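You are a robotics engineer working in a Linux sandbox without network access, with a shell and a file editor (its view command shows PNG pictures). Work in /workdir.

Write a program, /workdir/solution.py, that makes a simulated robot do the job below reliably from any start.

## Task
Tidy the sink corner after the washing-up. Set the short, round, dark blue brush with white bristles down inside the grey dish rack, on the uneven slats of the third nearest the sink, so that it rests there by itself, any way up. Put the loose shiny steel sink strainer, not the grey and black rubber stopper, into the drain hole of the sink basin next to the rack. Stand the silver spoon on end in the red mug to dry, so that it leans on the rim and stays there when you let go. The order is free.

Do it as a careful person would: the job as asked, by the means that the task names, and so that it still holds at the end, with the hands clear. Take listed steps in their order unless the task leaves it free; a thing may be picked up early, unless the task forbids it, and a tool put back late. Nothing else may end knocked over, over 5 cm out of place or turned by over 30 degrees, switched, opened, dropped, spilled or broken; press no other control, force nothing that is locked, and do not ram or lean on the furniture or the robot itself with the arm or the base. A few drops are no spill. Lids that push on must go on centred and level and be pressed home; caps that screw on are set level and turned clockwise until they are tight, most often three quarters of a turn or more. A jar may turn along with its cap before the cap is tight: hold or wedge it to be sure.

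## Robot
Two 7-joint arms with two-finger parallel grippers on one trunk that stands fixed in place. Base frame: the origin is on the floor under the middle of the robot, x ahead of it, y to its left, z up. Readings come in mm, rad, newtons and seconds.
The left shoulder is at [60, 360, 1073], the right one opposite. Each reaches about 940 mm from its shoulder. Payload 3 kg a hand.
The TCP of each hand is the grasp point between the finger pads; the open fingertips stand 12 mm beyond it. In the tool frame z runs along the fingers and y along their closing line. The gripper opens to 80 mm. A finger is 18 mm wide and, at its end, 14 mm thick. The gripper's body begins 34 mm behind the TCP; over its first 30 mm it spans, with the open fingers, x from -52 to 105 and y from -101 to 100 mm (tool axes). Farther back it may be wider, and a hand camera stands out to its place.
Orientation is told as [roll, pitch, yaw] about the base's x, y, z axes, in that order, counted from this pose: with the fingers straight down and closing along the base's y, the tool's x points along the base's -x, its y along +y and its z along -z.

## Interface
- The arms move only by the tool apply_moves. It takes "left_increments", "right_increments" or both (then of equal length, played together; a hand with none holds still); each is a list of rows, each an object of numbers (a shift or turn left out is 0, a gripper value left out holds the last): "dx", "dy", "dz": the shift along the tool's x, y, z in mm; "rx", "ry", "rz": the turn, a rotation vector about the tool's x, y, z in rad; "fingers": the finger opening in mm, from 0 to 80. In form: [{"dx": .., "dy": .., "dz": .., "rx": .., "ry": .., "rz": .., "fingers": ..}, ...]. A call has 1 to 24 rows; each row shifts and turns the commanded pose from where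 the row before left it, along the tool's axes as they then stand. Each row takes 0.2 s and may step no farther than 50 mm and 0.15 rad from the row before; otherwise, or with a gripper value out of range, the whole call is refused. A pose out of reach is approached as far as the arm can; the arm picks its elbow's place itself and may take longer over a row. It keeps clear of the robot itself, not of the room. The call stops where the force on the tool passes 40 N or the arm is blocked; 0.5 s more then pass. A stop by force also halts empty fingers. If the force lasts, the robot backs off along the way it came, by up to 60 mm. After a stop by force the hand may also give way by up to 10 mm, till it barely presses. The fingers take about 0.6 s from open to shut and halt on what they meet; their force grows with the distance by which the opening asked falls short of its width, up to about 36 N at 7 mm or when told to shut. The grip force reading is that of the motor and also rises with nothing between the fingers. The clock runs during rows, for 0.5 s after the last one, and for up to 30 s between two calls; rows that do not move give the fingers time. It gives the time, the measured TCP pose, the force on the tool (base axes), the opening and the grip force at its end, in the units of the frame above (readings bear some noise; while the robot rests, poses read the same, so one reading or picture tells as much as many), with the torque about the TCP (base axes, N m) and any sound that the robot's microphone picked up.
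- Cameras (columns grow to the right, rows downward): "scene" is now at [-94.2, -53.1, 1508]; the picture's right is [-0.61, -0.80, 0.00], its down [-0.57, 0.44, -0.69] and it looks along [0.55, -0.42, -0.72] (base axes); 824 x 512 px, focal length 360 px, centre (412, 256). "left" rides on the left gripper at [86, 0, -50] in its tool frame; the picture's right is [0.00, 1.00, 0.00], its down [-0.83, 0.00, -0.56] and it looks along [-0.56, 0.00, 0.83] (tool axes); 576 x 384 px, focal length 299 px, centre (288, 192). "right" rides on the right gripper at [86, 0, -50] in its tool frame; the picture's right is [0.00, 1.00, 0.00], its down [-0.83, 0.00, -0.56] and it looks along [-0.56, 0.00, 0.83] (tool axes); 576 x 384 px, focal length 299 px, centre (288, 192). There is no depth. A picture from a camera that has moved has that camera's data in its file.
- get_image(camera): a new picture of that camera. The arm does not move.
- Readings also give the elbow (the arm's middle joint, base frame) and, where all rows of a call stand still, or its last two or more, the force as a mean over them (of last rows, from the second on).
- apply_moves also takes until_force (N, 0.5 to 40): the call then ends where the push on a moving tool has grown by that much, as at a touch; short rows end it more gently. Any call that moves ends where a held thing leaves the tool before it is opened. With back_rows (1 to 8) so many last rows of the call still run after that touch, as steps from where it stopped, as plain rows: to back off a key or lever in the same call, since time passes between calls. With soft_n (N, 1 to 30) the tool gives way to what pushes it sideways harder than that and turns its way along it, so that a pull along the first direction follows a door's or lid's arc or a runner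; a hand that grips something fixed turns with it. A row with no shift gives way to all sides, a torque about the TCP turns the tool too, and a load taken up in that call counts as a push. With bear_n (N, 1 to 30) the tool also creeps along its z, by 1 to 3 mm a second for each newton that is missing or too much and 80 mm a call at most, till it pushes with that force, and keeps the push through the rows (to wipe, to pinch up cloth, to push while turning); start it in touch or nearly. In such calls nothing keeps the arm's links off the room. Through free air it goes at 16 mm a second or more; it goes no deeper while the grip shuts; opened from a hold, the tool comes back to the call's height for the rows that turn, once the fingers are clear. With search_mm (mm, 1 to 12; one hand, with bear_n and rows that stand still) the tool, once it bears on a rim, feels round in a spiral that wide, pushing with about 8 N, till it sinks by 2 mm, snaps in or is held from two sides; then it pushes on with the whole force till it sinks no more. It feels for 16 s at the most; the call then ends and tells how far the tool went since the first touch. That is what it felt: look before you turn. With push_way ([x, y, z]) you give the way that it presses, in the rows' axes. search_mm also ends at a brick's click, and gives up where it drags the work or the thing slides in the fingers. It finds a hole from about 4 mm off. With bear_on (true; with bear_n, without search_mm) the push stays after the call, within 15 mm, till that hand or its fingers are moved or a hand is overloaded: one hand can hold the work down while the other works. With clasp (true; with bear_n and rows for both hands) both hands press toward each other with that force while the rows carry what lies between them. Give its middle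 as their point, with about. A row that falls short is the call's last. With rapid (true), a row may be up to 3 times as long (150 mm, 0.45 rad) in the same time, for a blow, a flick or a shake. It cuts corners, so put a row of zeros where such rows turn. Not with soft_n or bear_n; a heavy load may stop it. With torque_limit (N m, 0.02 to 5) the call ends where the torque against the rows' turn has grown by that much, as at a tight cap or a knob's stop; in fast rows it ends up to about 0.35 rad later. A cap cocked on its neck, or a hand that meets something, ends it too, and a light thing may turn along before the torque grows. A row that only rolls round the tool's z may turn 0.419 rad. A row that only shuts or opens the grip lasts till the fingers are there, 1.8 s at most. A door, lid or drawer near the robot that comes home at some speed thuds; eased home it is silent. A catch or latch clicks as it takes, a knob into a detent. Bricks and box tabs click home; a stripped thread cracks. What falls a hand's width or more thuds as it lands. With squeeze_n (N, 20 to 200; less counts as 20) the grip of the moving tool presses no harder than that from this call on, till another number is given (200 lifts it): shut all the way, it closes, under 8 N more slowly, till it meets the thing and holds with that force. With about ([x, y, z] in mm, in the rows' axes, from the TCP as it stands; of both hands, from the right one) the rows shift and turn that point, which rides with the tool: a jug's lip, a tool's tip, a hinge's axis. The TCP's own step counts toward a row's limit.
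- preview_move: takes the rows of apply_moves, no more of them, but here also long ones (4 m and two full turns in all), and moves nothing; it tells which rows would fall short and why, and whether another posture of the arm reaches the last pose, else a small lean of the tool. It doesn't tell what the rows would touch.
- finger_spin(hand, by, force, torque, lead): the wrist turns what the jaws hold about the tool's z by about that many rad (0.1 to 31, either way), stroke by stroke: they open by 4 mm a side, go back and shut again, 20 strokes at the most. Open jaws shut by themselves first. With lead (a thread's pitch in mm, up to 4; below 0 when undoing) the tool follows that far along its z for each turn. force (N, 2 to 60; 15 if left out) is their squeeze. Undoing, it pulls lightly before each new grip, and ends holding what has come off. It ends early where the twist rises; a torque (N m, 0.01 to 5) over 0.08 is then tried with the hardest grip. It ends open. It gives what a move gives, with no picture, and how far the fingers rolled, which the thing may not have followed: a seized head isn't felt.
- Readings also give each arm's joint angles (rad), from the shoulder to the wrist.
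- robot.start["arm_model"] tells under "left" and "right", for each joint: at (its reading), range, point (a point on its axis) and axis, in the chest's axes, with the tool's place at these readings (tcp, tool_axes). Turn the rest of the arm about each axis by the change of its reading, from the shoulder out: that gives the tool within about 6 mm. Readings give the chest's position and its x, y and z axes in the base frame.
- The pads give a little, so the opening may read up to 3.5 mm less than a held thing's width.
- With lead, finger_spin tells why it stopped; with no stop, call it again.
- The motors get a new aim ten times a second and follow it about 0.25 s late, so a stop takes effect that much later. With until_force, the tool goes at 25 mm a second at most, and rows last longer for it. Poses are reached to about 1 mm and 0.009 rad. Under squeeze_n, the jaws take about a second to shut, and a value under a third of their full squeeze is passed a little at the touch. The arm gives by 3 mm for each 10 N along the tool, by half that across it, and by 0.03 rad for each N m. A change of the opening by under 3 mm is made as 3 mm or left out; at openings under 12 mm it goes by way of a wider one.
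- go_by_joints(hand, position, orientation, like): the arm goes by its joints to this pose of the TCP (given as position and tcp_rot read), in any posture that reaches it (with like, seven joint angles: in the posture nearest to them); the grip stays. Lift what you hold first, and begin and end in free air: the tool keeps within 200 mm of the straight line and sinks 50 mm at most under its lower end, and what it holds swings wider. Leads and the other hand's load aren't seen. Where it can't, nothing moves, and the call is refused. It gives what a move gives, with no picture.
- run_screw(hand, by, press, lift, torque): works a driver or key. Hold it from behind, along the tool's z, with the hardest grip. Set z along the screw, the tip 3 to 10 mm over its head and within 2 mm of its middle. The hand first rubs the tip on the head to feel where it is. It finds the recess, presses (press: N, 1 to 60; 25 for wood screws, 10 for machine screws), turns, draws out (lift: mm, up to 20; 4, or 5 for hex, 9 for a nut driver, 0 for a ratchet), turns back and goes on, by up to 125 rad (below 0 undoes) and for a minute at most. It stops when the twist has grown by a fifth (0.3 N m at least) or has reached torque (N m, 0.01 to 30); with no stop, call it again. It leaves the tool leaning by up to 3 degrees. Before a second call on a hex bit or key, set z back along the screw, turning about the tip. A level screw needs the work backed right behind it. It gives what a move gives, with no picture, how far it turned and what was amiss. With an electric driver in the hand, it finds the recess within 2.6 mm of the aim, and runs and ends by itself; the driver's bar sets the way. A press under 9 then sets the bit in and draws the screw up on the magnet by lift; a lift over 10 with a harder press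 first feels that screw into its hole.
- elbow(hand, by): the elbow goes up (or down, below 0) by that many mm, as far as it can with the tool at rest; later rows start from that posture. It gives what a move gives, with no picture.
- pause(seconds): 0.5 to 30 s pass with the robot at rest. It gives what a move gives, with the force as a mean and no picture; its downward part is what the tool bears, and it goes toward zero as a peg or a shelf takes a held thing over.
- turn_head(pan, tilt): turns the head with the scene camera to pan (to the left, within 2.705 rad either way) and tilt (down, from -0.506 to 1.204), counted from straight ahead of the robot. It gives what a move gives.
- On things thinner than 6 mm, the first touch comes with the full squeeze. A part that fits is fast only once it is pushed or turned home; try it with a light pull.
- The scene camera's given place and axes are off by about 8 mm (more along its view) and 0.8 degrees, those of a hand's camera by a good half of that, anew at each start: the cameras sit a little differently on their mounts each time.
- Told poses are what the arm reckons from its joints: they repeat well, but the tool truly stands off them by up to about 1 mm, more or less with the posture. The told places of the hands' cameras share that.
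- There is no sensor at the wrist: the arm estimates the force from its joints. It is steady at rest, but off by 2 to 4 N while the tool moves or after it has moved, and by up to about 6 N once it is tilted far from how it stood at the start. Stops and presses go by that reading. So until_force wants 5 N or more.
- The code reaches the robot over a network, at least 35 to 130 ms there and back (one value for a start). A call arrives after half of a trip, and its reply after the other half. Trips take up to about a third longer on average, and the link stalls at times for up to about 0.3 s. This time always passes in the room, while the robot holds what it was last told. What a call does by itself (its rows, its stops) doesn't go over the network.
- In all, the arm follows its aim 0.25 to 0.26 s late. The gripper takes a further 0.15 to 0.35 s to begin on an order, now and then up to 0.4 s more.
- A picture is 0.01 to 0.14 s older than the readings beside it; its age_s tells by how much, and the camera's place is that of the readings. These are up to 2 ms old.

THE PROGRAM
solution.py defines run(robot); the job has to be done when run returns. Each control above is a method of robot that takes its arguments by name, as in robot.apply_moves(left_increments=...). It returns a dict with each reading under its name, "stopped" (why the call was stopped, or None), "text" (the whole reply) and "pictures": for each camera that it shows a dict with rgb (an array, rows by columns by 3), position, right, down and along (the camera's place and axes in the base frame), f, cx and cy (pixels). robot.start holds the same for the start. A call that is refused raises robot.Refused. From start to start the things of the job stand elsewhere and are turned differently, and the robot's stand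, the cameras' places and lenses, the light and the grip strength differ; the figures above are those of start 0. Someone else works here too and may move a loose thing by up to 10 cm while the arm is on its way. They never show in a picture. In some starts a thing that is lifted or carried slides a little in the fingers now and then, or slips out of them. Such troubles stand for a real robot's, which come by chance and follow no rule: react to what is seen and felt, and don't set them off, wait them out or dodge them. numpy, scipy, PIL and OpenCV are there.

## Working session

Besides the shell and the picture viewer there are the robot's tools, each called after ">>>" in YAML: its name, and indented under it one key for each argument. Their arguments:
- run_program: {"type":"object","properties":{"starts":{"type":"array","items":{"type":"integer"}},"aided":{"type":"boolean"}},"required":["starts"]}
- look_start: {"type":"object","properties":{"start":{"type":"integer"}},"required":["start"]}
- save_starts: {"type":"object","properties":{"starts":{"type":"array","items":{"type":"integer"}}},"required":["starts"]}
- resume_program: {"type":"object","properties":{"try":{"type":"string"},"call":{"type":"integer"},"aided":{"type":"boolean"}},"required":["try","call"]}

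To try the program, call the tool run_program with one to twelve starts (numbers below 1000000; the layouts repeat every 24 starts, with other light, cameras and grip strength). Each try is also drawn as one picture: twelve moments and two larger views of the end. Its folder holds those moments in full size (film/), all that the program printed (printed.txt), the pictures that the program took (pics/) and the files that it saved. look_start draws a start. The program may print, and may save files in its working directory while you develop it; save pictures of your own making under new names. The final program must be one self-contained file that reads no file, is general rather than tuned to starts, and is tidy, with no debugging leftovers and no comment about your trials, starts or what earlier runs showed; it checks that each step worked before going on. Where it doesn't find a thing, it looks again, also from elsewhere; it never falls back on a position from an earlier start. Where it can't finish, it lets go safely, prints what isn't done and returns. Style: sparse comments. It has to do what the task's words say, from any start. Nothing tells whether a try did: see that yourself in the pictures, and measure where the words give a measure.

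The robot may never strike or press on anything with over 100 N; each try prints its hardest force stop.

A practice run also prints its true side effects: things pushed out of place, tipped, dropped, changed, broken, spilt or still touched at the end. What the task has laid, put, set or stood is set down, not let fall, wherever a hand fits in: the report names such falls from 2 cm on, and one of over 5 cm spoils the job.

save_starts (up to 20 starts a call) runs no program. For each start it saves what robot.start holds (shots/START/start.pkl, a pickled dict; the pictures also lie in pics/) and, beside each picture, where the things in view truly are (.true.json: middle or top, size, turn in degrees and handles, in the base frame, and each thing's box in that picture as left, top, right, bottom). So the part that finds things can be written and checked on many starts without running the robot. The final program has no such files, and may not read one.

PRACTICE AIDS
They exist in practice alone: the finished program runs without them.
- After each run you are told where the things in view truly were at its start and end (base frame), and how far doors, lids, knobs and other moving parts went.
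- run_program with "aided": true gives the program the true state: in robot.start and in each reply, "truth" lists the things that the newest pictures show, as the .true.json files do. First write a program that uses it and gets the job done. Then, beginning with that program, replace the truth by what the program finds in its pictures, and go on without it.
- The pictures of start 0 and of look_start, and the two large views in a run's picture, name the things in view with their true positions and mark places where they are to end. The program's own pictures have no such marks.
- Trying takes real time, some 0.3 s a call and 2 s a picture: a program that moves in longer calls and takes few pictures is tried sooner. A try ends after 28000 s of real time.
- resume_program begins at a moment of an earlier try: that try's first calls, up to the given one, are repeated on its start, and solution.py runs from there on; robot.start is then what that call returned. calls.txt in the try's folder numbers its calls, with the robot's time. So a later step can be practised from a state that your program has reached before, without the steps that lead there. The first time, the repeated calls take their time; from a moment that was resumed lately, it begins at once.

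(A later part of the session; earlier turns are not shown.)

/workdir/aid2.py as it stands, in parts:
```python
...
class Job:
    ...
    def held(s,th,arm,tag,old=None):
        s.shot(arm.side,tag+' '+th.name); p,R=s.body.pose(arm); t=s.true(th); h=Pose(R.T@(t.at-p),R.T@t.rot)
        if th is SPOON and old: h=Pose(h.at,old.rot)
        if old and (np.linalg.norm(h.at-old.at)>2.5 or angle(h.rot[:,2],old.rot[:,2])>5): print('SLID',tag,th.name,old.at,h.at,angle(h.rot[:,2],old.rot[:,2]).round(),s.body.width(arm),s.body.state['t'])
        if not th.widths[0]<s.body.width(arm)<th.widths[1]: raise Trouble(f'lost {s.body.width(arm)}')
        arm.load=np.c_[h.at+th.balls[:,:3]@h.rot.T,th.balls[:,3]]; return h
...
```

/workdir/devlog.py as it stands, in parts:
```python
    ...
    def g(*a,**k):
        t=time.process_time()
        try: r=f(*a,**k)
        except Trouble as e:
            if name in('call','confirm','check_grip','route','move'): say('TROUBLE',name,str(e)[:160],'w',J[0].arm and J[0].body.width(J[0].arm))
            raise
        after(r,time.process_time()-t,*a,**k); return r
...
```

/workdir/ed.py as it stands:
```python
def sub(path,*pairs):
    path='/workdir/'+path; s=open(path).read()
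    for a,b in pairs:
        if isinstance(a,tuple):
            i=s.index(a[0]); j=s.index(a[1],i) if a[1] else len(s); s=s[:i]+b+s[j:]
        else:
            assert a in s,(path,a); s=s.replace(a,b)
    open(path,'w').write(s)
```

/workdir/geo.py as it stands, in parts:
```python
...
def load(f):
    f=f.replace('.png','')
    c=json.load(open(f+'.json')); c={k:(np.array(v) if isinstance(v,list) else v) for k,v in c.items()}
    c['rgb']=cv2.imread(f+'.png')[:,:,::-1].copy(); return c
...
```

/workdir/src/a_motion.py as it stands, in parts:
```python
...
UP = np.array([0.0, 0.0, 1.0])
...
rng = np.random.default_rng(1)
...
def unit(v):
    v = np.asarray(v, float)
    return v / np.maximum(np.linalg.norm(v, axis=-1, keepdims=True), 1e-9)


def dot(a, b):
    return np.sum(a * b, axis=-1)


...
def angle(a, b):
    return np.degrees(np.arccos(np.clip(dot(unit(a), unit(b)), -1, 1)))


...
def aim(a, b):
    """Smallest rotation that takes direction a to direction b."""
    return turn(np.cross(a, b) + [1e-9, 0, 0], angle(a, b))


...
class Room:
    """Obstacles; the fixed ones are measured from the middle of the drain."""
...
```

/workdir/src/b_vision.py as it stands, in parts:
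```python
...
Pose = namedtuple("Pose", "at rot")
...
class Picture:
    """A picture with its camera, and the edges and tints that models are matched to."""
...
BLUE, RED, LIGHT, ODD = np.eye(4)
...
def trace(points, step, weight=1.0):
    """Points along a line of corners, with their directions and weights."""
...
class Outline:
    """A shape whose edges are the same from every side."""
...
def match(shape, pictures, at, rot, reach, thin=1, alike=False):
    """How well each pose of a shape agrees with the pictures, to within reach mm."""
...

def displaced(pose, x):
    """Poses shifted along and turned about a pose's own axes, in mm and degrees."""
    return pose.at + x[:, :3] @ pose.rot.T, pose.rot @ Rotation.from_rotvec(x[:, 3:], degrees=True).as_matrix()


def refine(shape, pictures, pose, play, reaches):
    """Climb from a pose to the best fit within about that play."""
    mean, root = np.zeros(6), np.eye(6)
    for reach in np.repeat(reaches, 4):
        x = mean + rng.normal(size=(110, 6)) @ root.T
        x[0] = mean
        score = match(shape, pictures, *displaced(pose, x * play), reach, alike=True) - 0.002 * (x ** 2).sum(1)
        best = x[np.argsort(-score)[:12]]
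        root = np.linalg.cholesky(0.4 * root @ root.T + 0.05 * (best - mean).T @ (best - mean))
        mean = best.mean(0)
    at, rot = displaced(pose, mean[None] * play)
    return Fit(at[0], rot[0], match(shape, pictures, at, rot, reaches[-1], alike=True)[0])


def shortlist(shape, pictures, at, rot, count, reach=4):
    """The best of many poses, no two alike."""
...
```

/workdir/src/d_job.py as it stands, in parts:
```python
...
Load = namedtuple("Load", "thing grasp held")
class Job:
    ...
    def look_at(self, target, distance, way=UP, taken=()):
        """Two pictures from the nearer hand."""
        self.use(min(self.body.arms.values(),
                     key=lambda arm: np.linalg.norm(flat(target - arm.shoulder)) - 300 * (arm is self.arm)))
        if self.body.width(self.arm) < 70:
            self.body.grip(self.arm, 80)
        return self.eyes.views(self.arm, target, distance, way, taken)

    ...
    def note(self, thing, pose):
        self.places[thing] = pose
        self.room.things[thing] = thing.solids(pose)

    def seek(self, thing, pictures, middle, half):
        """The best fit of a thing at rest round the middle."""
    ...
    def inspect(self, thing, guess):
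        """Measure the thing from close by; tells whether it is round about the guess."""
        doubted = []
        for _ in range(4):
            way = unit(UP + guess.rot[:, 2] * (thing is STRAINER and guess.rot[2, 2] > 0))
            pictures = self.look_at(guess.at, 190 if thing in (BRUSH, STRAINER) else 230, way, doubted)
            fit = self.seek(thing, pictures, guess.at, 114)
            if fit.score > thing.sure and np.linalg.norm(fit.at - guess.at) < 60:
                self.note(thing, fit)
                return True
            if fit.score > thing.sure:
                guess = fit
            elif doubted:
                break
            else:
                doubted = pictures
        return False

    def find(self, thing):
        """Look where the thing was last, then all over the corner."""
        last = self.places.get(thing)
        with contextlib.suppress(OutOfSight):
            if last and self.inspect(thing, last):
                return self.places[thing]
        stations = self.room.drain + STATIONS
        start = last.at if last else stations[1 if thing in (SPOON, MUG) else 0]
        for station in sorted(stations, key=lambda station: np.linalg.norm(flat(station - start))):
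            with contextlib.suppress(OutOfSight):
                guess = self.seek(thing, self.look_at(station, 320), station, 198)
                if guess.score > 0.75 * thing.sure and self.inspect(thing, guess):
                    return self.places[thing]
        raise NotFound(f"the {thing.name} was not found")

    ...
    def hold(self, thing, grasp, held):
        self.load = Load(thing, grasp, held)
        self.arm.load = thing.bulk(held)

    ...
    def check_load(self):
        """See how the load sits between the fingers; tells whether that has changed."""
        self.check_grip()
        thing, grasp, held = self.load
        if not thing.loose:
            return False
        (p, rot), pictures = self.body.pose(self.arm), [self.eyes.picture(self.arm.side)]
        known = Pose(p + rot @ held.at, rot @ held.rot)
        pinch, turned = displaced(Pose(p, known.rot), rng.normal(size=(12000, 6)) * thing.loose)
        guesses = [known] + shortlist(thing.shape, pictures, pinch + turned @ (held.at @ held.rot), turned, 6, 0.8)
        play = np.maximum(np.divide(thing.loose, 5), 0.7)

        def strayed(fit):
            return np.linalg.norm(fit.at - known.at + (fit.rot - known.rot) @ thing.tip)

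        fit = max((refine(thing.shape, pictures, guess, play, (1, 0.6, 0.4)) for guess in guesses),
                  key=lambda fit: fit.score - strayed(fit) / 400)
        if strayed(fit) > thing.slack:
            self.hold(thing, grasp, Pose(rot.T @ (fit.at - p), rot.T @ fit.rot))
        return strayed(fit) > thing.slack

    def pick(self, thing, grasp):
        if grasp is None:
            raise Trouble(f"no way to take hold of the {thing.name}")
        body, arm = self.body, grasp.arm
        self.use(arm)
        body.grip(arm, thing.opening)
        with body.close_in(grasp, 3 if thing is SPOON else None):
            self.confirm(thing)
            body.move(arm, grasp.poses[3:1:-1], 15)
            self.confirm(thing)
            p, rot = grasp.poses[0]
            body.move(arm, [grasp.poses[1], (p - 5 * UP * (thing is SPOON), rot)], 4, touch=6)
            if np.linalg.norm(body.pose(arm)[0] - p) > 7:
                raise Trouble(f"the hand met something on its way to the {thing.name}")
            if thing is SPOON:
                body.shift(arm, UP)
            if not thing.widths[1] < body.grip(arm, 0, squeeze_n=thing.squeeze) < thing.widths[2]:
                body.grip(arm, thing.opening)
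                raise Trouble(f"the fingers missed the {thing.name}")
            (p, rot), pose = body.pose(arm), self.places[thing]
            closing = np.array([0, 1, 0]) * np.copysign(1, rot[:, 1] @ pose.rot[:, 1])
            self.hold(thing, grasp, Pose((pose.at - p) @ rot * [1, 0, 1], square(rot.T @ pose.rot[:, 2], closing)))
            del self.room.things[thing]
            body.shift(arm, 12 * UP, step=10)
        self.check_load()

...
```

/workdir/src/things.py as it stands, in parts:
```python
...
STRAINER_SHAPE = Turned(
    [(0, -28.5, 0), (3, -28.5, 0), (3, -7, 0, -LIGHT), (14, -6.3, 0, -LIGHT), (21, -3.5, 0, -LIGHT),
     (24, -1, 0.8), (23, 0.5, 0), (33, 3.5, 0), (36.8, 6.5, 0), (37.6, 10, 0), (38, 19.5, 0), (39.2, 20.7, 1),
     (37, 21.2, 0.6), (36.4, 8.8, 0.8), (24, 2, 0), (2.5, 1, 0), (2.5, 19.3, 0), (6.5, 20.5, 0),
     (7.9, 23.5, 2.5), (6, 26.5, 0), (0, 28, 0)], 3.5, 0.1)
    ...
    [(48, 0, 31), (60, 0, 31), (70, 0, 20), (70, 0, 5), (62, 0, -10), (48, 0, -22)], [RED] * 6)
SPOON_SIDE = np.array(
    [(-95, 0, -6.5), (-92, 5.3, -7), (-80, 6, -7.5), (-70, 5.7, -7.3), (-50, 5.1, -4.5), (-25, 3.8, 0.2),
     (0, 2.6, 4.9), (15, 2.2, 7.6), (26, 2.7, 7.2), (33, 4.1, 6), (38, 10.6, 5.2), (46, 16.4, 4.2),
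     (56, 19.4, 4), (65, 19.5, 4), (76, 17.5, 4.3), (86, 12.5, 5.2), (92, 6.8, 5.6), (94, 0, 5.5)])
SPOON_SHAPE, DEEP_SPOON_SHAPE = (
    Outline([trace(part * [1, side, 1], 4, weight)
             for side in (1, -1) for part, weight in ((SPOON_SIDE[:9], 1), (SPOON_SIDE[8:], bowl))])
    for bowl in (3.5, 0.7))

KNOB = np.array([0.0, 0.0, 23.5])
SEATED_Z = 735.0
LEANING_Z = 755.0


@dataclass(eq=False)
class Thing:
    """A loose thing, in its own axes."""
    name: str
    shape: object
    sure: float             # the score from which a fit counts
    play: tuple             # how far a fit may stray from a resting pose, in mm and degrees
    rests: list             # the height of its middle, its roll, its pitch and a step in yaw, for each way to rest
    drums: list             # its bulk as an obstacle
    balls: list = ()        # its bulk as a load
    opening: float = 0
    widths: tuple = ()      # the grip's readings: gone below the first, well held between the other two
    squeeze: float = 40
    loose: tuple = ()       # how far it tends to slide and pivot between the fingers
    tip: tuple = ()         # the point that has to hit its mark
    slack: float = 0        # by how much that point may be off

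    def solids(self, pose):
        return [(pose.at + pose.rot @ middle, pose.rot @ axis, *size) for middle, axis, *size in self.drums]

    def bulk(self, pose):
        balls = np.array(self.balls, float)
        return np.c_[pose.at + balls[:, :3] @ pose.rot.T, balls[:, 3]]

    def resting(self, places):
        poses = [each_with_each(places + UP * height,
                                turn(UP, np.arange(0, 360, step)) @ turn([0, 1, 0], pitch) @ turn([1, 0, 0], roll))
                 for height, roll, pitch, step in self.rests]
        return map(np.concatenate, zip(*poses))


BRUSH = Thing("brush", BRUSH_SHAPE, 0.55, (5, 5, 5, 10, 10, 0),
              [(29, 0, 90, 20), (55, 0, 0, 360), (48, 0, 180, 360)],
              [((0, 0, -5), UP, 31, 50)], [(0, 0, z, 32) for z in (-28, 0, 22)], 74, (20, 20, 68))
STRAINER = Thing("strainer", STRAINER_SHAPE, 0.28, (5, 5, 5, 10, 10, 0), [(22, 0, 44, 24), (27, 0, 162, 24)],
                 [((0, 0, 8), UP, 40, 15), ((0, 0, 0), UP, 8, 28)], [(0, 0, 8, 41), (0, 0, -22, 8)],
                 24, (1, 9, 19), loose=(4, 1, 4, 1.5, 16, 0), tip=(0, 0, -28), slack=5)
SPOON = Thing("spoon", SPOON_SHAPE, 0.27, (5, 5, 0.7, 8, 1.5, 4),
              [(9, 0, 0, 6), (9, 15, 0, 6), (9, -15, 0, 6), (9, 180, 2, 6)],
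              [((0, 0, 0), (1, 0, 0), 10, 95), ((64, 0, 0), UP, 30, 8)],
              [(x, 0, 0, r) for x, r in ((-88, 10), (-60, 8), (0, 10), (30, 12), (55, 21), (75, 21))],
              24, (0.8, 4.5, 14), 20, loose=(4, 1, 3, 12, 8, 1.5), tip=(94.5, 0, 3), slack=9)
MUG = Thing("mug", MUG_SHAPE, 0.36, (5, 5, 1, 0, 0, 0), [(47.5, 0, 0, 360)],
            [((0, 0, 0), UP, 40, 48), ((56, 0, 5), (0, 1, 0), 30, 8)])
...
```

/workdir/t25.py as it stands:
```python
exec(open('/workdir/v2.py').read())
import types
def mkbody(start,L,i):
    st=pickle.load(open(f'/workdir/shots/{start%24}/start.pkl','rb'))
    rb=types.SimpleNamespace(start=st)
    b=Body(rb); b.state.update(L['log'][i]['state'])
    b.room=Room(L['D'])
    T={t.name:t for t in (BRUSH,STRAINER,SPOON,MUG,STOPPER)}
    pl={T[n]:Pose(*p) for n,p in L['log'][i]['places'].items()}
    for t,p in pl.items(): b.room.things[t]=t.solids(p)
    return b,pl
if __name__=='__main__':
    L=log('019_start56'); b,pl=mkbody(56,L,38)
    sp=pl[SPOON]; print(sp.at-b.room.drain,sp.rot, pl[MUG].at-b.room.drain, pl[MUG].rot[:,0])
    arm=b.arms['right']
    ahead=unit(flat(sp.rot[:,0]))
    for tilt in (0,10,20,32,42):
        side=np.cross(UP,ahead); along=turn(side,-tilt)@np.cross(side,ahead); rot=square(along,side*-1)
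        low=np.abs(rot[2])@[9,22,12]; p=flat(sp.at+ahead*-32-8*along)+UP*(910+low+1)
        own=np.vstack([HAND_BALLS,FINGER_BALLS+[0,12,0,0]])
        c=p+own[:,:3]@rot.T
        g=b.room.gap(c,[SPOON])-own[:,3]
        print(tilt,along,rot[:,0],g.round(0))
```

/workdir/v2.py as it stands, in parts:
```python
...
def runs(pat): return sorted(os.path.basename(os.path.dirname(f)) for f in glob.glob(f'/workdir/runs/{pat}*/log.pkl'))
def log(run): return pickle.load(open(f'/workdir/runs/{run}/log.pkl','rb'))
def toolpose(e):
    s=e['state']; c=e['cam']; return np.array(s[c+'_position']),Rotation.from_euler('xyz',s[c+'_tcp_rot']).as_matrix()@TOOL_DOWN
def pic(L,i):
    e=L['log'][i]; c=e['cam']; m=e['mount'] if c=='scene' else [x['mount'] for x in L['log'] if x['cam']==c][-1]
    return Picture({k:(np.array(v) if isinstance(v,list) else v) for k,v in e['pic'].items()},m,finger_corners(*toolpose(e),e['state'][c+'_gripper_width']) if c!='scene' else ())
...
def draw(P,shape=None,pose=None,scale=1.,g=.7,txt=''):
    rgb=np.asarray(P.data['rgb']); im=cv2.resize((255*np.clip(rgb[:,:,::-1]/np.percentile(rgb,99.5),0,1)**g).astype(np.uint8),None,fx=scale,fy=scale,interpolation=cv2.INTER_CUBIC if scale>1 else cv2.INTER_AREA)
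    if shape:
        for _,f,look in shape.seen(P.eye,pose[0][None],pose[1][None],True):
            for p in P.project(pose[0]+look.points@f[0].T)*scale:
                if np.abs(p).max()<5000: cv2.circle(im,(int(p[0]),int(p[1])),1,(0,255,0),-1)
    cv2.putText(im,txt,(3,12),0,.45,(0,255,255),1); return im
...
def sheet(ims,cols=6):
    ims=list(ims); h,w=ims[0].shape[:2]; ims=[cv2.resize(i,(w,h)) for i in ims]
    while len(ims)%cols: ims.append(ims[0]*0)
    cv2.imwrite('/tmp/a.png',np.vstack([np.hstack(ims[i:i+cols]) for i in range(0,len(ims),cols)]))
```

```bash
cd /workdir && cat > /tmp/e.py <<'E'
import sys; sys.path.insert(0,'/workdir')
from ed import sub
sub('src/things.py',
 (("SPOON_SIDE = ","KNOB = "),'''SPOON_SIDE = np.array(
    [(-95, 0, -6.5), (-92, 5.8, -7), (-80, 6.6, -7.5), (-70, 6.3, -7.3), (-50, 5.6, -4.5), (-25, 4.2, 0.2),
     (0, 2.9, 4.9), (15, 2.4, 7.6), (26, 3, 7.2), (33, 4.1, 6), (38, 10.6, 5.2), (46, 16.4, 4.2),
     (56, 19.4, 4), (65, 19.5, 4), (76, 17.5, 4.3), (86, 12.5, 5.2), (92, 6.8, 5.6), (94, 0, 5.5)])


def spoon_shape(bowl, on, beside, calm):
    """The spoon's outline, with grids of spots on it that stand out and beside it that do not."""
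    on, beside = ([(x, y, np.interp(x, *SPOON_SIDE.T[::2])) for xs, ys in grids for x in xs for y in ys]
                  for grids in (on, beside))
    traces = [trace(part * [1, side, 1], 4, weight)
              for side in (1, -1) for part, weight in ((SPOON_SIDE[:9], 1), (SPOON_SIDE[8:], bowl))]
    return Outline(traces, on + beside, [0.55 * ODD] * len(on) + [-calm * ODD] * len(beside))


SPOON_SHAPE = spoon_shape(
    2.5, [(range(-84, 24, 9), [0]), ((48, 58, 68, 78), (-9, 0, 9))],
    [((40, 55, 70, 85), (-30, 30)), ((-80, -50, -20, 10), (-15, 15)), ((-108, 106), (-6, 6))], 0.75)
DEEP_SPOON_SHAPE = spoon_shape(
    0.7, [(range(-84, -10, 7), [0])], [(range(-84, -10, 14), (-15, 15)), ((-114, -108), [0])], 0.27)

'''),
 ('SPOON_SHAPE, 0.27,','SPOON_SHAPE, 0.4,'))
sub('src/d_job.py',
 (('        doubted = []\n','    def find(self'),'''        earlier = []
        for _ in range(4):
            way = unit(UP + guess.rot[:, 2] * (thing is STRAINER and guess.rot[2, 2] > 0))
            pictures = self.look_at(guess.at, 190 if thing in (BRUSH, STRAINER) else 230, way, earlier)
            fit = self.seek(thing, earlier + pictures, guess.at, 114)
            if fit.score > thing.sure * (0.9 if earlier else 1.1) and np.linalg.norm(fit.at - guess.at) < 60:
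                self.note(thing, fit)
                return True
            if fit.score > 0.8 * thing.sure:
                guess = fit
            elif earlier:
                break
            earlier = pictures
        return False

'''))
E
python /tmp/e.py; cat > t43.py <<'E'
exec(open('t25.py').read().split("if __name__")[0])
import types
def job(D,places,tried):
    j=Job.__new__(Job); j.room=Room(D); j.places={MUG:Pose(*places['mug'])}; j.spoon_tried=tried; j.room.things[MUG]=MUG.solids(j.places[MUG]); return j
if sys.argv[1]=='a':
    pos=[];neg=[]
    for s in pickle.load(open('/tmp/spoonsets.pkl','rb')):
        t=s['t']; C=np.array(t['centre']); near=np.linalg.norm(s['tgt']-C)<150
        f=job(s['D'],s['places'],False).seek(SPOON,[Picture(*p) for p in s['P']],s['tgt'],114)
        e=np.linalg.norm(f.at-C)
        (pos if near else neg).append((f.score,e,s['r'][-3:],s['idx'][0],t['tilt'],angle(f.rot[:,2],UP),(f.at-s['D']).round()))
    print('pos',' '.join(f"{x[0]:.2f}[{x[2]}/{x[3]} {x[1]:.0f}mm {x[4]}>{x[5]:.0f}]" for x in sorted(pos)[:12]))
    print('far',' '.join(f"{x[0]:.2f}[{x[2]}/{x[3]} {x[1]:.0f}mm {x[4]}>{x[5]:.0f}]" for x in sorted(pos,key=lambda x:-x[1])[:8]))
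    print('neg',' '.join(f"{x[0]:.2f}{x[6]}" for x in sorted(neg)[::-1][:8]))
else:
    pos=[]
    for s in pickle.load(open('/tmp/mugsets.pkl','rb')):
        C=np.array(s['t']['centre'])
        if C[2]<980: continue
        P=[Picture(*p) for p in s['P']]
        f=job(s['D'],s['places'],True).seek(SPOON,P,C,114); g=job(s['D'],s['places'],False).seek(SPOON,P,C,114)
        pos.append((f.score,np.linalg.norm(f.at-C),g.score,s['r'][-3:]))
    print('mug',' '.join(f"{x[0]:.2f}({x[1]:.0f}mm flat {x[2]:.2f} {x[3]})" for x in sorted(pos)))
    conf=[];load=[]
    for r in runs('019')+runs('029'):
        L=log(r)
        for i,e in enumerate(L['log']):
            if 'spoon pick confirm' in e['tag']:
                pose=Pose(*e['places']['spoon']); f=refine(SPOON.shape,[pic(L,i)],pose,np.multiply(SPOON.play,.3),(1.5,.8))
                conf.append((np.linalg.norm(pose.at-e['known']['spoon']['centre']),f.score,np.linalg.norm(f.at-pose.at)))
            if 'check_load' in e['tag'] and e['load'] and e['load'][0]=='spoon':
                j=Job.__new__(Job); j.arm=types.SimpleNamespace(side=e['cam']); j.load=Load(SPOON,None,Pose(*e['load'][1])); j.check_grip=lambda:0
                p,R=toolpose(e); j.body=types.SimpleNamespace(pose=lambda a:(p,R)); j.eyes=types.SimpleNamespace(picture=lambda c:pic(L,i))
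                ch=j.check_load(); h=j.load.held; t=e['known']['spoon']; C=np.array(t['centre'])
                load.append((ch,np.linalg.norm(p+R@h.at-C),angle(R@h.rot[:,0],C-t['handles'][0]),r[-3:],i))
    print('confirm still',sorted((round(c[1],2),round(c[2])) for c in conf if c[0]<6)[:8],max(c[2] for c in conf if c[0]<6)); print('moved',[(round(c[0]),round(c[1],2),round(c[2])) for c in conf if c[0]>=6])
    print('load',len(load),[(x[0],round(x[1],1),round(x[2]),*x[3:]) for x in load if x[0] or x[1]>4.5 or x[2]>5])
E
export OMP_NUM_THREADS=1 OPENBLAS_NUM_THREADS=1; python t43.py a > /tmp/o1 2>&1 & python t43.py b > /tmp/o2 2>&1; wait; cat /tmp/o1 /tmp/o2 | sed 's/np.float64//g'
```

```text
pos 0.40[103/64 1mm 177>169] 0.41[109/60 4mm 17>7] 0.45[109/58 2mm 17>17] 0.45[109/44 1mm 0>6] 0.46[103/56 2mm 177>163] 0.47[103/60 2mm 177>171] 0.48[t56/41 2mm 14>11] 0.50[t57/41 4mm 17>5] 0.50[103/44 10mm 14>3] 0.50[103/37 2mm 1>1] 0.50[109/46 1mm 0>1] 0.51[103/86 2mm 177>176]
far 0.50[103/44 10mm 14>3] 0.50[t57/41 4mm 17>5] 0.41[109/60 4mm 17>7] 0.61[t50/35 3mm 0>3] 0.58[t56/43 2mm 14>15] 0.50[103/37 2mm 1>1] 0.47[103/60 2mm 177>171] 0.46[103/56 2mm 177>163]
neg 0.42[173. 536. 950.] 0.39[ 13. 472. 950.] 0.36[-224.  115.  923.] 0.34[-285.  735.  919.] 0.34[-192.  776.  920.] 0.33[-293.   33.  919.] 0.33[235. 359. 947.] 0.31[173. 535. 949.]
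mug 0.39(8mm flat 0.25 t52) 0.41(3mm flat 0.22 t52) 0.42(1mm flat 0.38 100) 0.43(1mm flat 0.33 107) 0.44(8mm flat 0.19 105) 0.45(5mm flat 0.29 t62) 0.46(1mm flat 0.33 110) 0.47(3mm flat 0.26 108) 0.47(1mm flat 0.24 102) 0.48(2mm flat 0.29 t50) 0.49(2mm flat 0.26 t62) 0.49(1mm flat 0.28 103) 0.49(2mm flat 0.24 111) 0.49(1mm flat 0.32 t53) 0.50(3mm flat 0.23 t48) 0.52(2mm flat 0.34 t58) 0.52(3mm flat 0.34 t49) 0.55(3mm flat 0.27 t54) 0.56(1mm flat 0.29 101) 0.57(2mm flat 0.26 106) 0.63(1mm flat 0.27 t51) 0.67(3mm flat 0.24 t57)
confirm still [((0.47), 0), ((0.48), 1), ((0.48), 1), ((0.49), 0), ((0.5), 0), ((0.5), 1), ((0.5), 1), ((0.5), 1)] 4.033787842349924
moved [(49, (0.06), 5), (57, (0.02), 2), (95, (0.07), 3), (67, (0.05), 2), (59, (0.01), 2), (69, (0.07), 1), (49, (-0.04), 3)]
load 62 [(np.True_, (2.6), 3, 't49', 48), (np.True_, (1.2), 2, 't49', 49), (np.True_, (3.2), 7, 't57', 50), (np.True_, (1.6), 4, 't57', 51), (np.True_, (3.4), 2, 't62', 47), (np.True_, (5.1), 6, '107', 45), (np.True_, (13.9), 5, '107', 47), (np.True_, (7.0), 10, '108', 51), (np.False_, (12.4), 2, '108', 53), (np.True_, (4.4), 3, '110', 76), (np.False_, (4.8), 1, '110', 78), (np.True_, (7.4), 5, '111', 56)]
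```

```bash
cd /workdir && grep -h -A14 "spoon_grasp l" runs/029_start107/dev.txt | grep -v spoon_grasp | tail -16 | cut -c1-120; echo; tail -16 runs/029_start108/dev.txt | cut -c1-120;  echo; tail -14 runs/029_start111/dev.txt | cut -c1-120
```

```text
244   spoon_set_down l [23.3 -1.1 22. ] gap 17.7 cost 1.1 
244   spoon_set_down l [-4.9 -0.2 22. ] gap 22.5 cost 1.1 
259 DEVIATES [1.27, 0.21, -0.03, 1.94, -0.52, 1.83, -0.75] [-0.05, -0.0, 0.05, -0.0, -0.01, 0.0, 0.01]
260 DEVIATES [1.37, 0.28, -0.03, 1.88, -0.56, 2.02, -0.27] [-0.06, 0.0, 0.07, 0.0, -0.01, 0.01, 0.01]
260 mount left 3 [-2.1 -3.3 -4.   5.7  7.2 -8.6]
265   confirm 42 0.36 0.4
267   confirm 43 0.43 0.2
276   load 44  [26.7 -0.  25.6] w 9.6 err [ 0.  -0.   0.2] 1d
276   spoon_set_down l [-66.9  -0.2  22. ] gap 22.7 cost 0.6 
283   load 45 CHANGED [27.6 -0.4 25.8] w 9.6 err [-0.6  3.3 -0.5] 5d
283   head 46 [-0.2  0.3  0.4] 0.77
283   spoon_set_down l [-60.9  -0.2  21.7] gap 22.5 cost 0.1 
287   load 47  [27.6 -0.4 25.8] w 9.6 err [-1.6  3.1 -0.2] 4d
287   head 48 [-0.6  0.5  0.4] 0.79
289   load 49  [27.6 -0.4 25.8] w 9.6 err [-2.2  3.6 -0.7] 4d

277   spoon_set_down r [101.    1.9  22. ] gap 22.0 cost 1.2 
290   load 51 CHANGED [23.4  0.6 38.3] w 8.9 err [-1.2  8.3 -8.6] 4d
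290   head 52 [ 1.  -0.5 -1.2] 0.82
290   spoon_set_down r [112.1  13.1  21.9] gap 29.2 cost 0.3 
294   load 53 CHANGED [25.9  0.8 28.7] w 8.9 err [-0.3  0.7 -2.7] 3d
294   head 54 [ 0.9 -0.3 -1.2] 0.82
294   spoon_set_down r [118.5  16.4  21.5] gap 22.5 cost 0.5 
298   load 55  [25.9  0.8 28.7] w 8.9 err [-0.4  0.2 -2.3] 4d
298   head 56 [ 0.8 -0.3 -1.1] 0.82
300   load 57  [25.9  0.8 28.7] w 8.9 err [ 0.   0.7 -2.2] 2d
300   head 58 [ 0.8 -0.5 -1.4] 0.77
305   lowered -1.8 w 8.9
315 DEVIATES [0.29, -1.07, 0.62, 2.72, 0.04, 1.11, -2.07] [0.05, 0.03, -0.04, 0.0, -0.06, 0.0, 0.05]
318 seek mug [59, 60] [-221.  329.  958.] tilt 0.0 0.43 err [ 0.4 -0.3  1.2] 2d 0.3s
318 seek spoon [59, 60] [-234.  350.  993.] tilt 55.0 0.36 err [ 1.9 -2.1  0.5] 1d 1.0s
322 end

309   spoon_set_down l [-26.8  -0.   22. ] gap 25.7 cost 1.1 
318   confirm 53 0.39 0.7
321   confirm 54 0.38 0.7
329   load 55  [33.6 -0.  26.2] w 9.6 err [ 0.6 -0.3 -0. ] 0d
329   spoon_set_down r [-32.8  -1.5  22. ] gap 27.7 cost 0.8 
329   ROUTE [10.4 42.3] 10.0 1.4s
338   load 56  [33.6 -0.  26.2] w 9.6 err [1.  0.4 0.6] 2d
338   head 57 [-0.5 -0.  -0.6] 0.58
341   load 58  [33.6 -0.  26.2] w 9.6 err [0.3 0.3 0.6] 3d
341   head 59 [-25.3   0.9  -0.1] 0.19
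346   lowered -3.1 w 9.6
359 seek mug [60, 61] [-231.  435.  957.] tilt 0.0 0.54 err [0.1 0.6 0.1] 2d 0.3s
359 seek spoon [60, 61] [-209.  422.  993.] tilt 55.0 0.4 err [-0.3  1.7  0.9] 1d 1.1s
365 end
```

```bash
cd /workdir && cat > t44.py <<'E'
exec(open('t25.py').read().split("if __name__")[0])
import types
if not os.path.exists('/tmp/loads.pkl'):
    out=[]
    for r in runs('018')+runs('019')+runs('029'):
        L=log(r); first=None
        for i,e in enumerate(L['log']):
            if 'check_load' in e['tag'] and e['load'] and e['load'][0]=='spoon':
                if 'pick' in e['tag']: first=Pose(*e['load'][1])
                P=pic(L,i); out.append((r[-3:],i,tuple(first),toolpose(e),e['known']['spoon'],(P.data,[x['mount'] for x in L['log'] if x['cam']==e['cam']][-1],P.fingers)))
    pickle.dump(out,open('/tmp/loads.pkl','wb'))
def test(name):
    res=[]
    for r,i,first,(p,R),t,P in pickle.load(open('/tmp/loads.pkl','rb')):
        first=Pose(*first)
        j=Job.__new__(Job); j.arm=types.SimpleNamespace(side='x'); j.load=Load(SPOON,None,first); j.check_grip=lambda:0
        j.body=types.SimpleNamespace(pose=lambda a:(p,R)); j.eyes=types.SimpleNamespace(picture=lambda c:Picture(*P))
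        ch=j.check_load(); h=j.load.held; C=np.array(t['centre']); tip=C+94.5*unit(C-t['handles'][0])
        e=lambda h:p+R@(h.at+94.5*h.rot[:,0])-tip
        res.append((np.linalg.norm(e(h)),np.linalg.norm(e(first)),ch,r,i,np.linalg.norm(p+R@h.at-C),np.linalg.norm(p+R@first.at-C)))
    print(name,len(res),' '.join(f"{x[3]}/{x[4]}:{x[1]:.0f}>{x[0]:.0f}({x[6]:.0f}>{x[5]:.0f})" for x in res if x[2] or x[0]>9)); sys.stdout.flush()
for a in sys.argv[1:]:
    if a=='old': SPOON.shape=Outline([trace(part*[1,side,1],4,w) for side in (1,-1) for part,w in ((SPOON_SIDE[:9],1),(SPOON_SIDE[8:],3.5))])
    test(a)
E
export OMP_NUM_THREADS=1 OPENBLAS_NUM_THREADS=1; python t44.py; python t44.py new new > /tmp/o1 2>&1 & python t44.py old old > /tmp/o2 2>&1; wait; cat /tmp/o1 /tmp/o2
```

```text
new 76 t50/43:11>11(3>3) t50/45:15>15(4>4) t52/51:9>9(2>2) t52/52:11>3(2>2) t62/49:15>12(5>11) t62/50:23>16(8>10) t62/52:26>5(9>3) t62/54:21>36(8>16) t49/48:18>18(6>6) t49/49:55>3(16>2) t49/51:53>56(16>24) t49/53:57>72(17>24) t57/55:9>5(2>3) t57/57:6>16(2>3) t62/47:15>4(5>3) t62/49:14>2(5>2) t62/51:13>3(5>3) 107/49:8>3(4>5) 108/51:9>17(2>6) 108/53:7>27(2>16) 110/76:10>2(6>4) 110/78:15>4(6>5) 110/80:10>3(6>4)
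new 76 t50/43:11>11(3>3) t50/45:15>15(4>4) t52/51:9>9(2>2) t52/52:11>2(2>4) t62/49:15>12(5>10) t62/50:23>44(8>17) t62/52:26>8(9>6) t62/54:21>9(8>5) t49/48:18>5(6>4) t49/49:55>46(16>15) t49/51:53>53(16>16) t49/53:57>73(17>24) t57/50:6>15(2>8) t57/53:5>4(2>7) t57/55:9>5(2>2) t57/57:6>16(2>3) t58/42:1>10(1>6) t62/47:15>15(5>5) t62/49:14>3(5>3) t62/51:13>3(5>3) 107/45:7>5(3>5) 107/49:8>2(4>2) 108/51:9>23(2>14) 108/53:7>25(2>16) 110/76:10>2(6>5) 110/78:15>4(6>4) 110/80:10>4(6>4) 111/56:4>21(1>11)
old 76 t50/43:11>11(3>3) t50/45:15>15(4>4) t52/51:9>3(2>3) t52/52:11>3(2>2) t62/49:15>8(5>2) t62/50:23>18(8>8) t62/52:26>18(9>10) t62/54:21>40(8>22) t49/48:18>6(6>3) t49/49:55>3(16>1) t49/51:53>61(16>21) t49/53:57>1(17>1) t57/55:9>9(2>2) t62/47:15>2(5>4) t62/49:14>3(5>2) t62/51:13>3(5>2) 107/45:7>4(3>2) 107/47:7>4(3>2) 107/49:8>3(4>2) 108/55:7>5(2>8) 110/76:10>3(6>7) 110/78:15>5(6>2) 110/80:10>2(6>3)
old 76 t50/43:11>7(3>6) t50/45:15>15(4>4) t52/51:9>5(2>2) t52/52:11>2(2>2) t62/49:15>19(5>11) t62/50:23>24(8>17) t62/52:26>18(9>9) t62/54:21>15(8>10) t49/48:18>5(6>2) t49/49:55>3(16>1) t49/51:53>4(16>3) t49/53:57>74(17>24) t57/55:9>9(2>2) t62/47:15>2(5>4) t62/49:14>3(5>3) t62/51:13>3(5>2) 107/45:7>5(3>5) 107/47:7>4(3>4) 107/49:8>3(4>2) 108/53:7>17(2>3) 110/76:10>3(6>7) 110/78:15>4(6>3) 110/80:10>2(6>4)
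```

```bash
cd /workdir && cat > t45.py <<'E'
exec(open('t25.py').read().split("if __name__")[0])
ims=[]
for r,i,first,(p,R),t,P in pickle.load(open('/tmp/loads.pkl','rb')):
    first=Pose(*first); C=np.array(t['centre']); ax=R.T@unit(C-t['handles'][0]); c=R.T@(C-p)
    d=c-first.at
    if np.linalg.norm(d)>3.5: print(r,i,'d',d@first.rot,'pitch',round(np.degrees(np.arcsin(-ax@first.rot[:,2]))),'yaw',round(np.degrees(np.arcsin(ax@first.rot[:,1]))),'up',(R@first.rot)[2].round(1))
    if (r,i) in (('t49',51),('t49',53),('t62',54),('108',53),('111',56),('t57',57)):
        P=Picture(*P); ims.append(draw(P,SPOON.shape,(C,R@aim(first.rot[:,0],ax)@first.rot),txt=f'{r} {i}'))
sheet(ims,3)
E
python t45.py
```

```text
t50 45 d [-1.6  0.7 -3.6] pitch 7 yaw 2 up [-0.9 -0.   0.5]
t62 49 d [-2.5 -0.1 -4.3] pitch 6 yaw 1 up [-0. -0.  1.]
t62 50 d [-3.1  0.7 -7. ] pitch 9 yaw 2 up [-0.9  0.   0.5]
t62 52 d [-3.7  0.7 -7.8] pitch 11 yaw 1 up [-0.9 -0.   0.4]
t62 54 d [-3.3  0.6 -6.8] pitch 8 yaw 0 up [-0.9  0.   0.5]
t49 48 d [ 0.6 -1.  -6. ] pitch 7 yaw -1 up [0. 0. 1.]
t49 49 d [ -1.8  -0.1 -16.3] pitch 24 yaw 2 up [-0.8 -0.   0.5]
t49 51 d [ -1.1   0.4 -16.2] pitch 23 yaw 1 up [-0.7 -0.   0.7]
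t49 53 d [ -1.7   0.4 -17.2] pitch 24 yaw 1 up [-0.7 -0.   0.7]
t62 47 d [-0.9  0.  -4.8] pitch 6 yaw -1 up [-0.9  0.   0.4]
t62 49 d [-0.5 -0.2 -4.7] pitch 6 yaw -1 up [-0.9 -0.   0.5]
t62 51 d [-0.3 -0.4 -4.7] pitch 5 yaw -1 up [-0.9 -0.   0.5]
107 49 d [-1.7 -0.1 -3.1] pitch 3 yaw 1 up [-0.9  0.   0.5]
110 76 d [-3.6 -0.2 -4.6] pitch 3 yaw 0 up [-0.9  0.   0.4]
110 78 d [-3.3  0.5 -5.3] pitch 5 yaw 0 up [-0.9 -0.   0.5]
110 80 d [-3.2  0.1 -4.8] pitch 3 yaw 1 up [-0.9 -0.   0.5]
```

View /tmp/a.png

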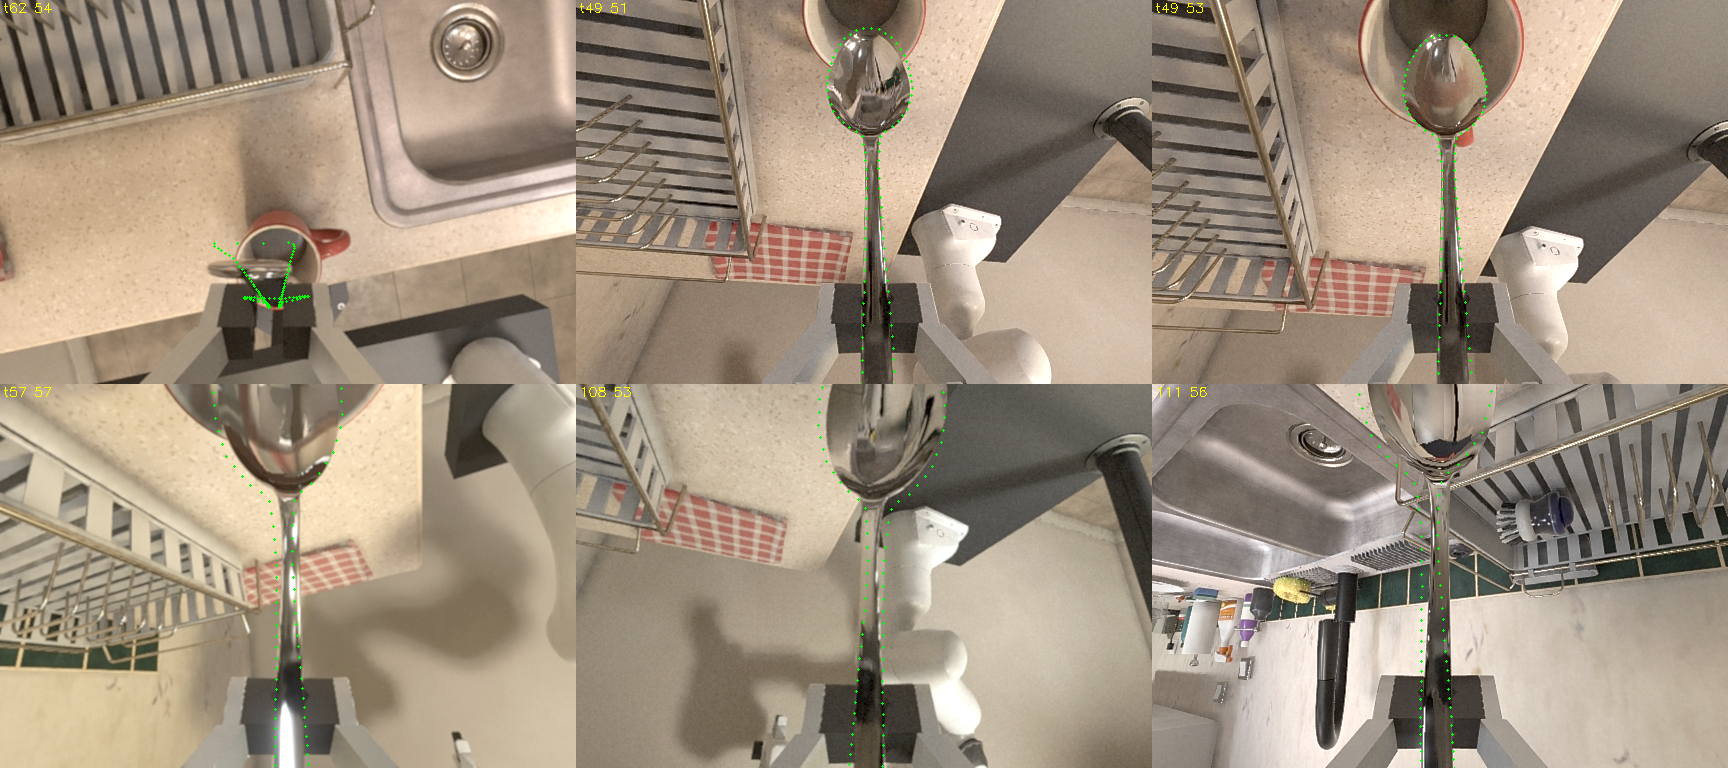

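```bash
cd /workdir && cat > /tmp/e.py <<'E'
import sys; sys.path.insert(0,'/workdir')
from ed import sub
sub('src/b_vision.py',
 (('def displaced(','def refine('),'''def displaced(pose, x, pivot):
    """Poses shifted and turned about a pivot, all in a pose's own axes, in mm and degrees."""
    turned = pose.rot @ Rotation.from_rotvec(x[:, 3:], degrees=True).as_matrix()
    return pose.at + x[:, :3] @ pose.rot.T + (pose.rot - turned) @ pivot, turned


'''),
 ("def refine(shape, pictures, pose, play, reaches):","def refine(shape, pictures, pose, play, reaches, pivot=(0, 0, 0)):"),
 ("        score = match(shape, pictures, *displaced(pose, x * play), reach, alike=True) - 0.002 * (x ** 2).sum(1)",
  "        score = match(shape, pictures, *displaced(pose, x * play, pivot), reach, alike=True) - 0.002 * dot(x, x)"),
 ("displaced(pose, mean[None] * play)","displaced(pose, mean[None] * play, pivot)"))
sub('src/d_job.py',
 (('        pinch, turned = displaced(','    def pick('),'''        pinch = ([0, 0, 6] - held.at) @ held.rot
        tried = displaced(known, rng.normal(size=(12000, 6)) * thing.loose, pinch)
        play = np.maximum(np.divide(thing.loose, PL[0]), PL[1])

        def strayed(fit, point):
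            return np.linalg.norm(fit.at - known.at + (fit.rot - known.rot) @ point)

        fit = max((refine(thing.shape, pictures, guess, play, (1, 0.6, 0.4), pinch)
                   for guess in [known] + shortlist(thing.shape, pictures, *tried, 6, 0.8)),
                  key=lambda fit: fit.score - strayed(fit, thing.tip) / PL[2] - strayed(fit, pinch) / PL[3])
        shifted = strayed(fit, thing.tip) > thing.slack
        if shifted:
            self.hold(thing, grasp, Pose(rot.T @ (fit.at - p), rot.T @ fit.rot))
        return shifted

'''))
E
python /tmp/e.py; python - <<'E'
s=open('/workdir/t44.py').read()
s=s[:s.index('for a in sys.argv[1:]')]+'''NEW=SPOON.shape; OLD=Outline([trace(part*[1,side,1],4,w) for side in (1,-1) for part,w in ((SPOON_SIDE[:9],1),(SPOON_SIDE[8:],3.5))])
for a in eval(sys.argv[1]):
    SPOON.shape=OLD if a[0] else NEW; SPOON.loose=a[1]; PL=a[2]
    test(a)
'''
s=s.replace("        first=Pose(*first)\n","        first=Pose(*first)\n        if first.rot[0,0]<0: continue\n")
open('/workdir/t44.py','w').write(s)
E
export OMP_NUM_THREADS=1 OPENBLAS_NUM_THREADS=1; python t44.py "[(0,(1.5,.8,1.5,8,10,1),(4,.4,1000,100)),(0,(1.5,.8,1.5,8,10,1),(4,.4,1000,100)),(0,(2,.8,2,8,10,1),(5,.5,800,60))]" > /tmp/o1 2>&1 & python t44.py "[(1,(1.5,.8,1.5,8,10,1),(4,.4,1000,100)),(1,(1.5,.8,1.5,8,10,1),(4,.4,1000,100)),(0,(1,.8,1,8,10,1),(4,.3,1000,100))]" > /tmp/o2 2>&1; wait; cat /tmp/o1 /tmp/o2
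```

```text
(0, (1.5, 0.8, 1.5, 8, 10, 1), (4, 0.4, 1000, 100)) 72 t50/43:11>47(3>13) t50/45:15>15(4>4) t52/51:9>25(2>5) t52/52:11>4(2>2) t49/48:18>6(6>3) t49/49:55>2(16>2) t49/51:53>4(16>4) t49/53:57>76(17>18) t54/39:3>12(1>2) t57/50:6>13(2>4) t57/55:9>4(2>3) t57/57:6>8(2>2) t62/47:15>2(5>3) t62/49:14>2(5>2) t62/51:13>68(5>19) 107/49:8>2(4>2) 108/51:9>12(2>4) 108/53:7>23(2>9) 108/55:7>6(2>3) 108/57:6>21(2>7) 110/76:10>1(6>3) 110/78:15>4(6>3) 110/80:10>2(6>3)
(0, (1.5, 0.8, 1.5, 8, 10, 1), (4, 0.4, 1000, 100)) 72 t50/43:11>46(3>14) t50/45:15>15(4>4) t52/51:9>3(2>4) t52/52:11>3(2>2) t49/48:18>6(6>3) t49/49:55>2(16>3) t49/51:53>104(16>28) t49/53:57>73(17>23) t54/39:3>11(1>3) t57/51:5>7(2>2) t57/53:5>5(2>3) t57/55:9>9(2>2) t57/57:6>14(2>5) t62/47:15>3(5>2) t62/49:14>2(5>2) t62/51:13>3(5>2) 107/49:8>2(4>2) 108/51:9>13(2>6) 108/53:7>27(2>7) 108/57:6>29(2>8) 110/76:10>1(6>3) 110/78:15>4(6>4) 110/80:10>2(6>3) 111/56:4>8(1>3)
(0, (2, 0.8, 2, 8, 10, 1), (5, 0.5, 800, 60)) 72 t50/43:11>11(3>3) t50/45:15>15(4>4) t52/51:9>1(2>1) t52/52:11>5(2>2) t49/48:18>5(6>2) t49/49:55>3(16>1) t49/51:53>4(16>0) t49/53:57>72(17>24) t54/39:3>12(1>2) t57/55:9>5(2>2) t57/57:6>15(2>5) t62/47:15>3(5>2) t62/49:14>2(5>2) t62/51:13>67(5>19) 107/49:8>2(4>2) 108/51:9>25(2>9) 108/57:6>30(2>10) 110/76:10>1(6>4) 110/78:15>4(6>3) 110/80:10>2(6>2)
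(1, (1.5, 0.8, 1.5, 8, 10, 1), (4, 0.4, 1000, 100)) 72 t50/43:11>11(3>3) t50/45:15>15(4>4) t52/51:9>2(2>1) t52/52:11>3(2>2) t49/48:18>6(6>2) t49/49:55>2(16>3) t49/51:53>4(16>4) t49/53:57>2(17>3) t57/55:9>9(2>2) t62/47:15>2(5>2) t62/49:14>2(5>2) t62/51:13>3(5>2) 107/45:7>4(3>1) 107/47:7>3(3>1) 107/49:8>2(4>2) 108/51:9>5(2>1) 108/53:7>8(2>3) 110/76:10>2(6>2) 110/78:15>4(6>3) 110/80:10>2(6>2)
(1, (1.5, 0.8, 1.5, 8, 10, 1), (4, 0.4, 1000, 100)) 72 t50/43:11>11(3>3) t50/45:15>15(4>4) t52/51:9>4(2>0) t52/52:11>3(2>2) t49/48:18>6(6>3) t49/49:55>2(16>1) t49/51:53>3(16>1) t49/53:57>1(17>2) t57/55:9>9(2>2) t62/47:15>2(5>3) t62/49:14>3(5>2) t62/51:13>3(5>2) 107/45:7>4(3>1) 107/47:7>3(3>2) 107/49:8>3(4>2) 108/55:7>19(2>10) 110/76:10>2(6>2) 110/78:15>4(6>3) 110/80:10>2(6>3)
(0, (1, 0.8, 1, 8, 10, 1), (4, 0.3, 1000, 100)) 72 t50/43:11>11(3>3) t50/45:15>15(4>4) t52/51:9>1(2>2) t52/52:11>4(2>2) t49/48:18>5(6>2) t49/49:55>2(16>2) t49/51:53>3(16>1) t49/53:57>80(17>22) t54/39:3>11(1>3) t57/55:9>9(2>2) t62/47:15>2(5>2) t62/49:14>3(5>2) t62/51:13>68(5>19) 107/49:8>2(4>2) 108/51:9>13(2>4) 108/55:7>6(2>3) 108/57:6>21(2>8) 110/76:10>1(6>4) 110/78:15>4(6>3) 110/80:10>3(6>3) 111/56:4>9(1>5)
```

```bash
cd /workdir && cat > /tmp/e.py <<'E'
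import sys; sys.path.insert(0,'/workdir')
from ed import sub
sub('src/things.py',
 ("    loose: tuple = ()       # how far","    held_shape: object = None\n    loose: tuple = ()       # how far"),
 ("24, (1, 9, 19), loose=(4, 1, 4, 1.5, 16, 0), tip=(0, 0, -28), slack=5)","24, (1, 9, 19), 40, STRAINER_SHAPE, loose=(4, 1, 4, 1.5, 16, 0), tip=(0, 0, -28), slack=5)"),
 ("20, loose=(4, 1, 3, 12, 8, 1.5), tip","20, HELD_SPOON_SHAPE, loose=(1.5, 0.8, 1.5, 8, 10, 1), tip"),
 ("((-114, -108), [0])], 0.27)\n","((-114, -108), [0])], 0.2)\nHELD_SPOON_SHAPE = spoon_shape(3.5, [], [], 0)\n"))
sub('src/d_job.py',
 ("refine(thing.shape, pictures, guess, play, (1,","refine(thing.held_shape, pictures, guess, play, (1,"),
 ("shortlist(thing.shape, pictures, *tried","shortlist(thing.held_shape, pictures, *tried"))
E
python /tmp/e.py; cat > t46.py <<'E'
exec(open('t25.py').read().split("if __name__")[0])
import types
if not os.path.exists('/tmp/loads2.pkl'):
    out=[]
    for r in runs('018')+runs('019')+runs('029'):
        L=log(r); first=None
        for i,e in enumerate(L['log']):
            if 'check_load' in e['tag'] and e['load'] and e['load'][0]=='strainer':
                if 'pick' in e['tag']: first=Pose(*e['load'][1])
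                P=pic(L,i); out.append((r[-3:],i,tuple(first),toolpose(e),e['known']['basket strainer'],(P.data,[x['mount'] for x in L['log'] if x['cam']==e['cam']][-1],P.fingers)))
    pickle.dump(out,open('/tmp/loads2.pkl','wb'))
for a in eval(sys.argv[1]):
    STRAINER.loose,PL=a; res=[]
    for r,i,first,(p,R),t,P in pickle.load(open('/tmp/loads2.pkl','rb')):
        first=Pose(*first)
        j=Job.__new__(Job); j.arm=types.SimpleNamespace(side='x'); j.load=Load(STRAINER,None,first); j.check_grip=lambda:0
        j.body=types.SimpleNamespace(pose=lambda a:(p,R)); j.eyes=types.SimpleNamespace(picture=lambda c:Picture(*P))
        ch=j.check_load(); h=j.load.held; C=np.array(t['centre']); tip=C-28*unit(t['handles'][0]-C)
        e=lambda h:p+R@(h.at-28*h.rot[:,2])-tip
        res.append((np.linalg.norm(e(h)),np.linalg.norm(e(first)),ch,r,i))
    print(a,len(res),' '.join(f"{x[3]}/{x[4]}:{x[1]:.0f}>{x[0]:.0f}" for x in res if x[2] or x[0]>4.5)); sys.stdout.flush()
E
export OMP_NUM_THREADS=1 OPENBLAS_NUM_THREADS=1; python t46.py "[]"; python t46.py "[((4,1,4,1.5,16,0),(4,.4,1000,100)),((4,1,4,1.5,16,0),(5,.7,400,1e9))]" > /tmp/o1 2>&1 & python t46.py "[((3,1,3,1.5,16,0),(4,.5,600,200)),((3,1,3,1.5,16,0),(4,.5,600,200))]" > /tmp/o2 2>&1; wait; cat /tmp/o1 /tmp/o2
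```

```text
((4, 1, 4, 1.5, 16, 0), (4, 0.4, 1000, 100)) 132 t52/22:8>2 t52/23:8>2 t62/23:10>2 t62/24:10>3 t49/22:5>5 t54/27:1>8 t54/28:1>6 t62/23:6>6 t62/31:12>1 t62/32:13>1 t62/33:12>0
((4, 1, 4, 1.5, 16, 0), (5, 0.7, 400, 1000000000.0)) 132 t52/22:8>1 t52/23:8>3 t62/23:10>2 t62/24:10>3 t49/22:5>5 t54/27:1>8 t54/28:1>8 t62/23:6>6 t62/31:12>1 t62/32:13>1 t62/33:12>2
((3, 1, 3, 1.5, 16, 0), (4, 0.5, 600, 200)) 132 t52/22:8>6 t52/23:8>1 t62/23:10>2 t62/24:10>3 t49/22:5>5 t54/27:1>8 t54/28:1>6 t62/23:6>6 t62/31:12>1 t62/32:13>1 t62/33:12>0
((3, 1, 3, 1.5, 16, 0), (4, 0.5, 600, 200)) 132 t52/22:8>7 t52/23:8>2 t62/23:10>2 t62/24:10>3 t49/22:5>5 t54/27:1>8 t54/28:1>6 t62/23:6>6 t62/31:12>2 t62/32:13>1 t62/33:12>2
```

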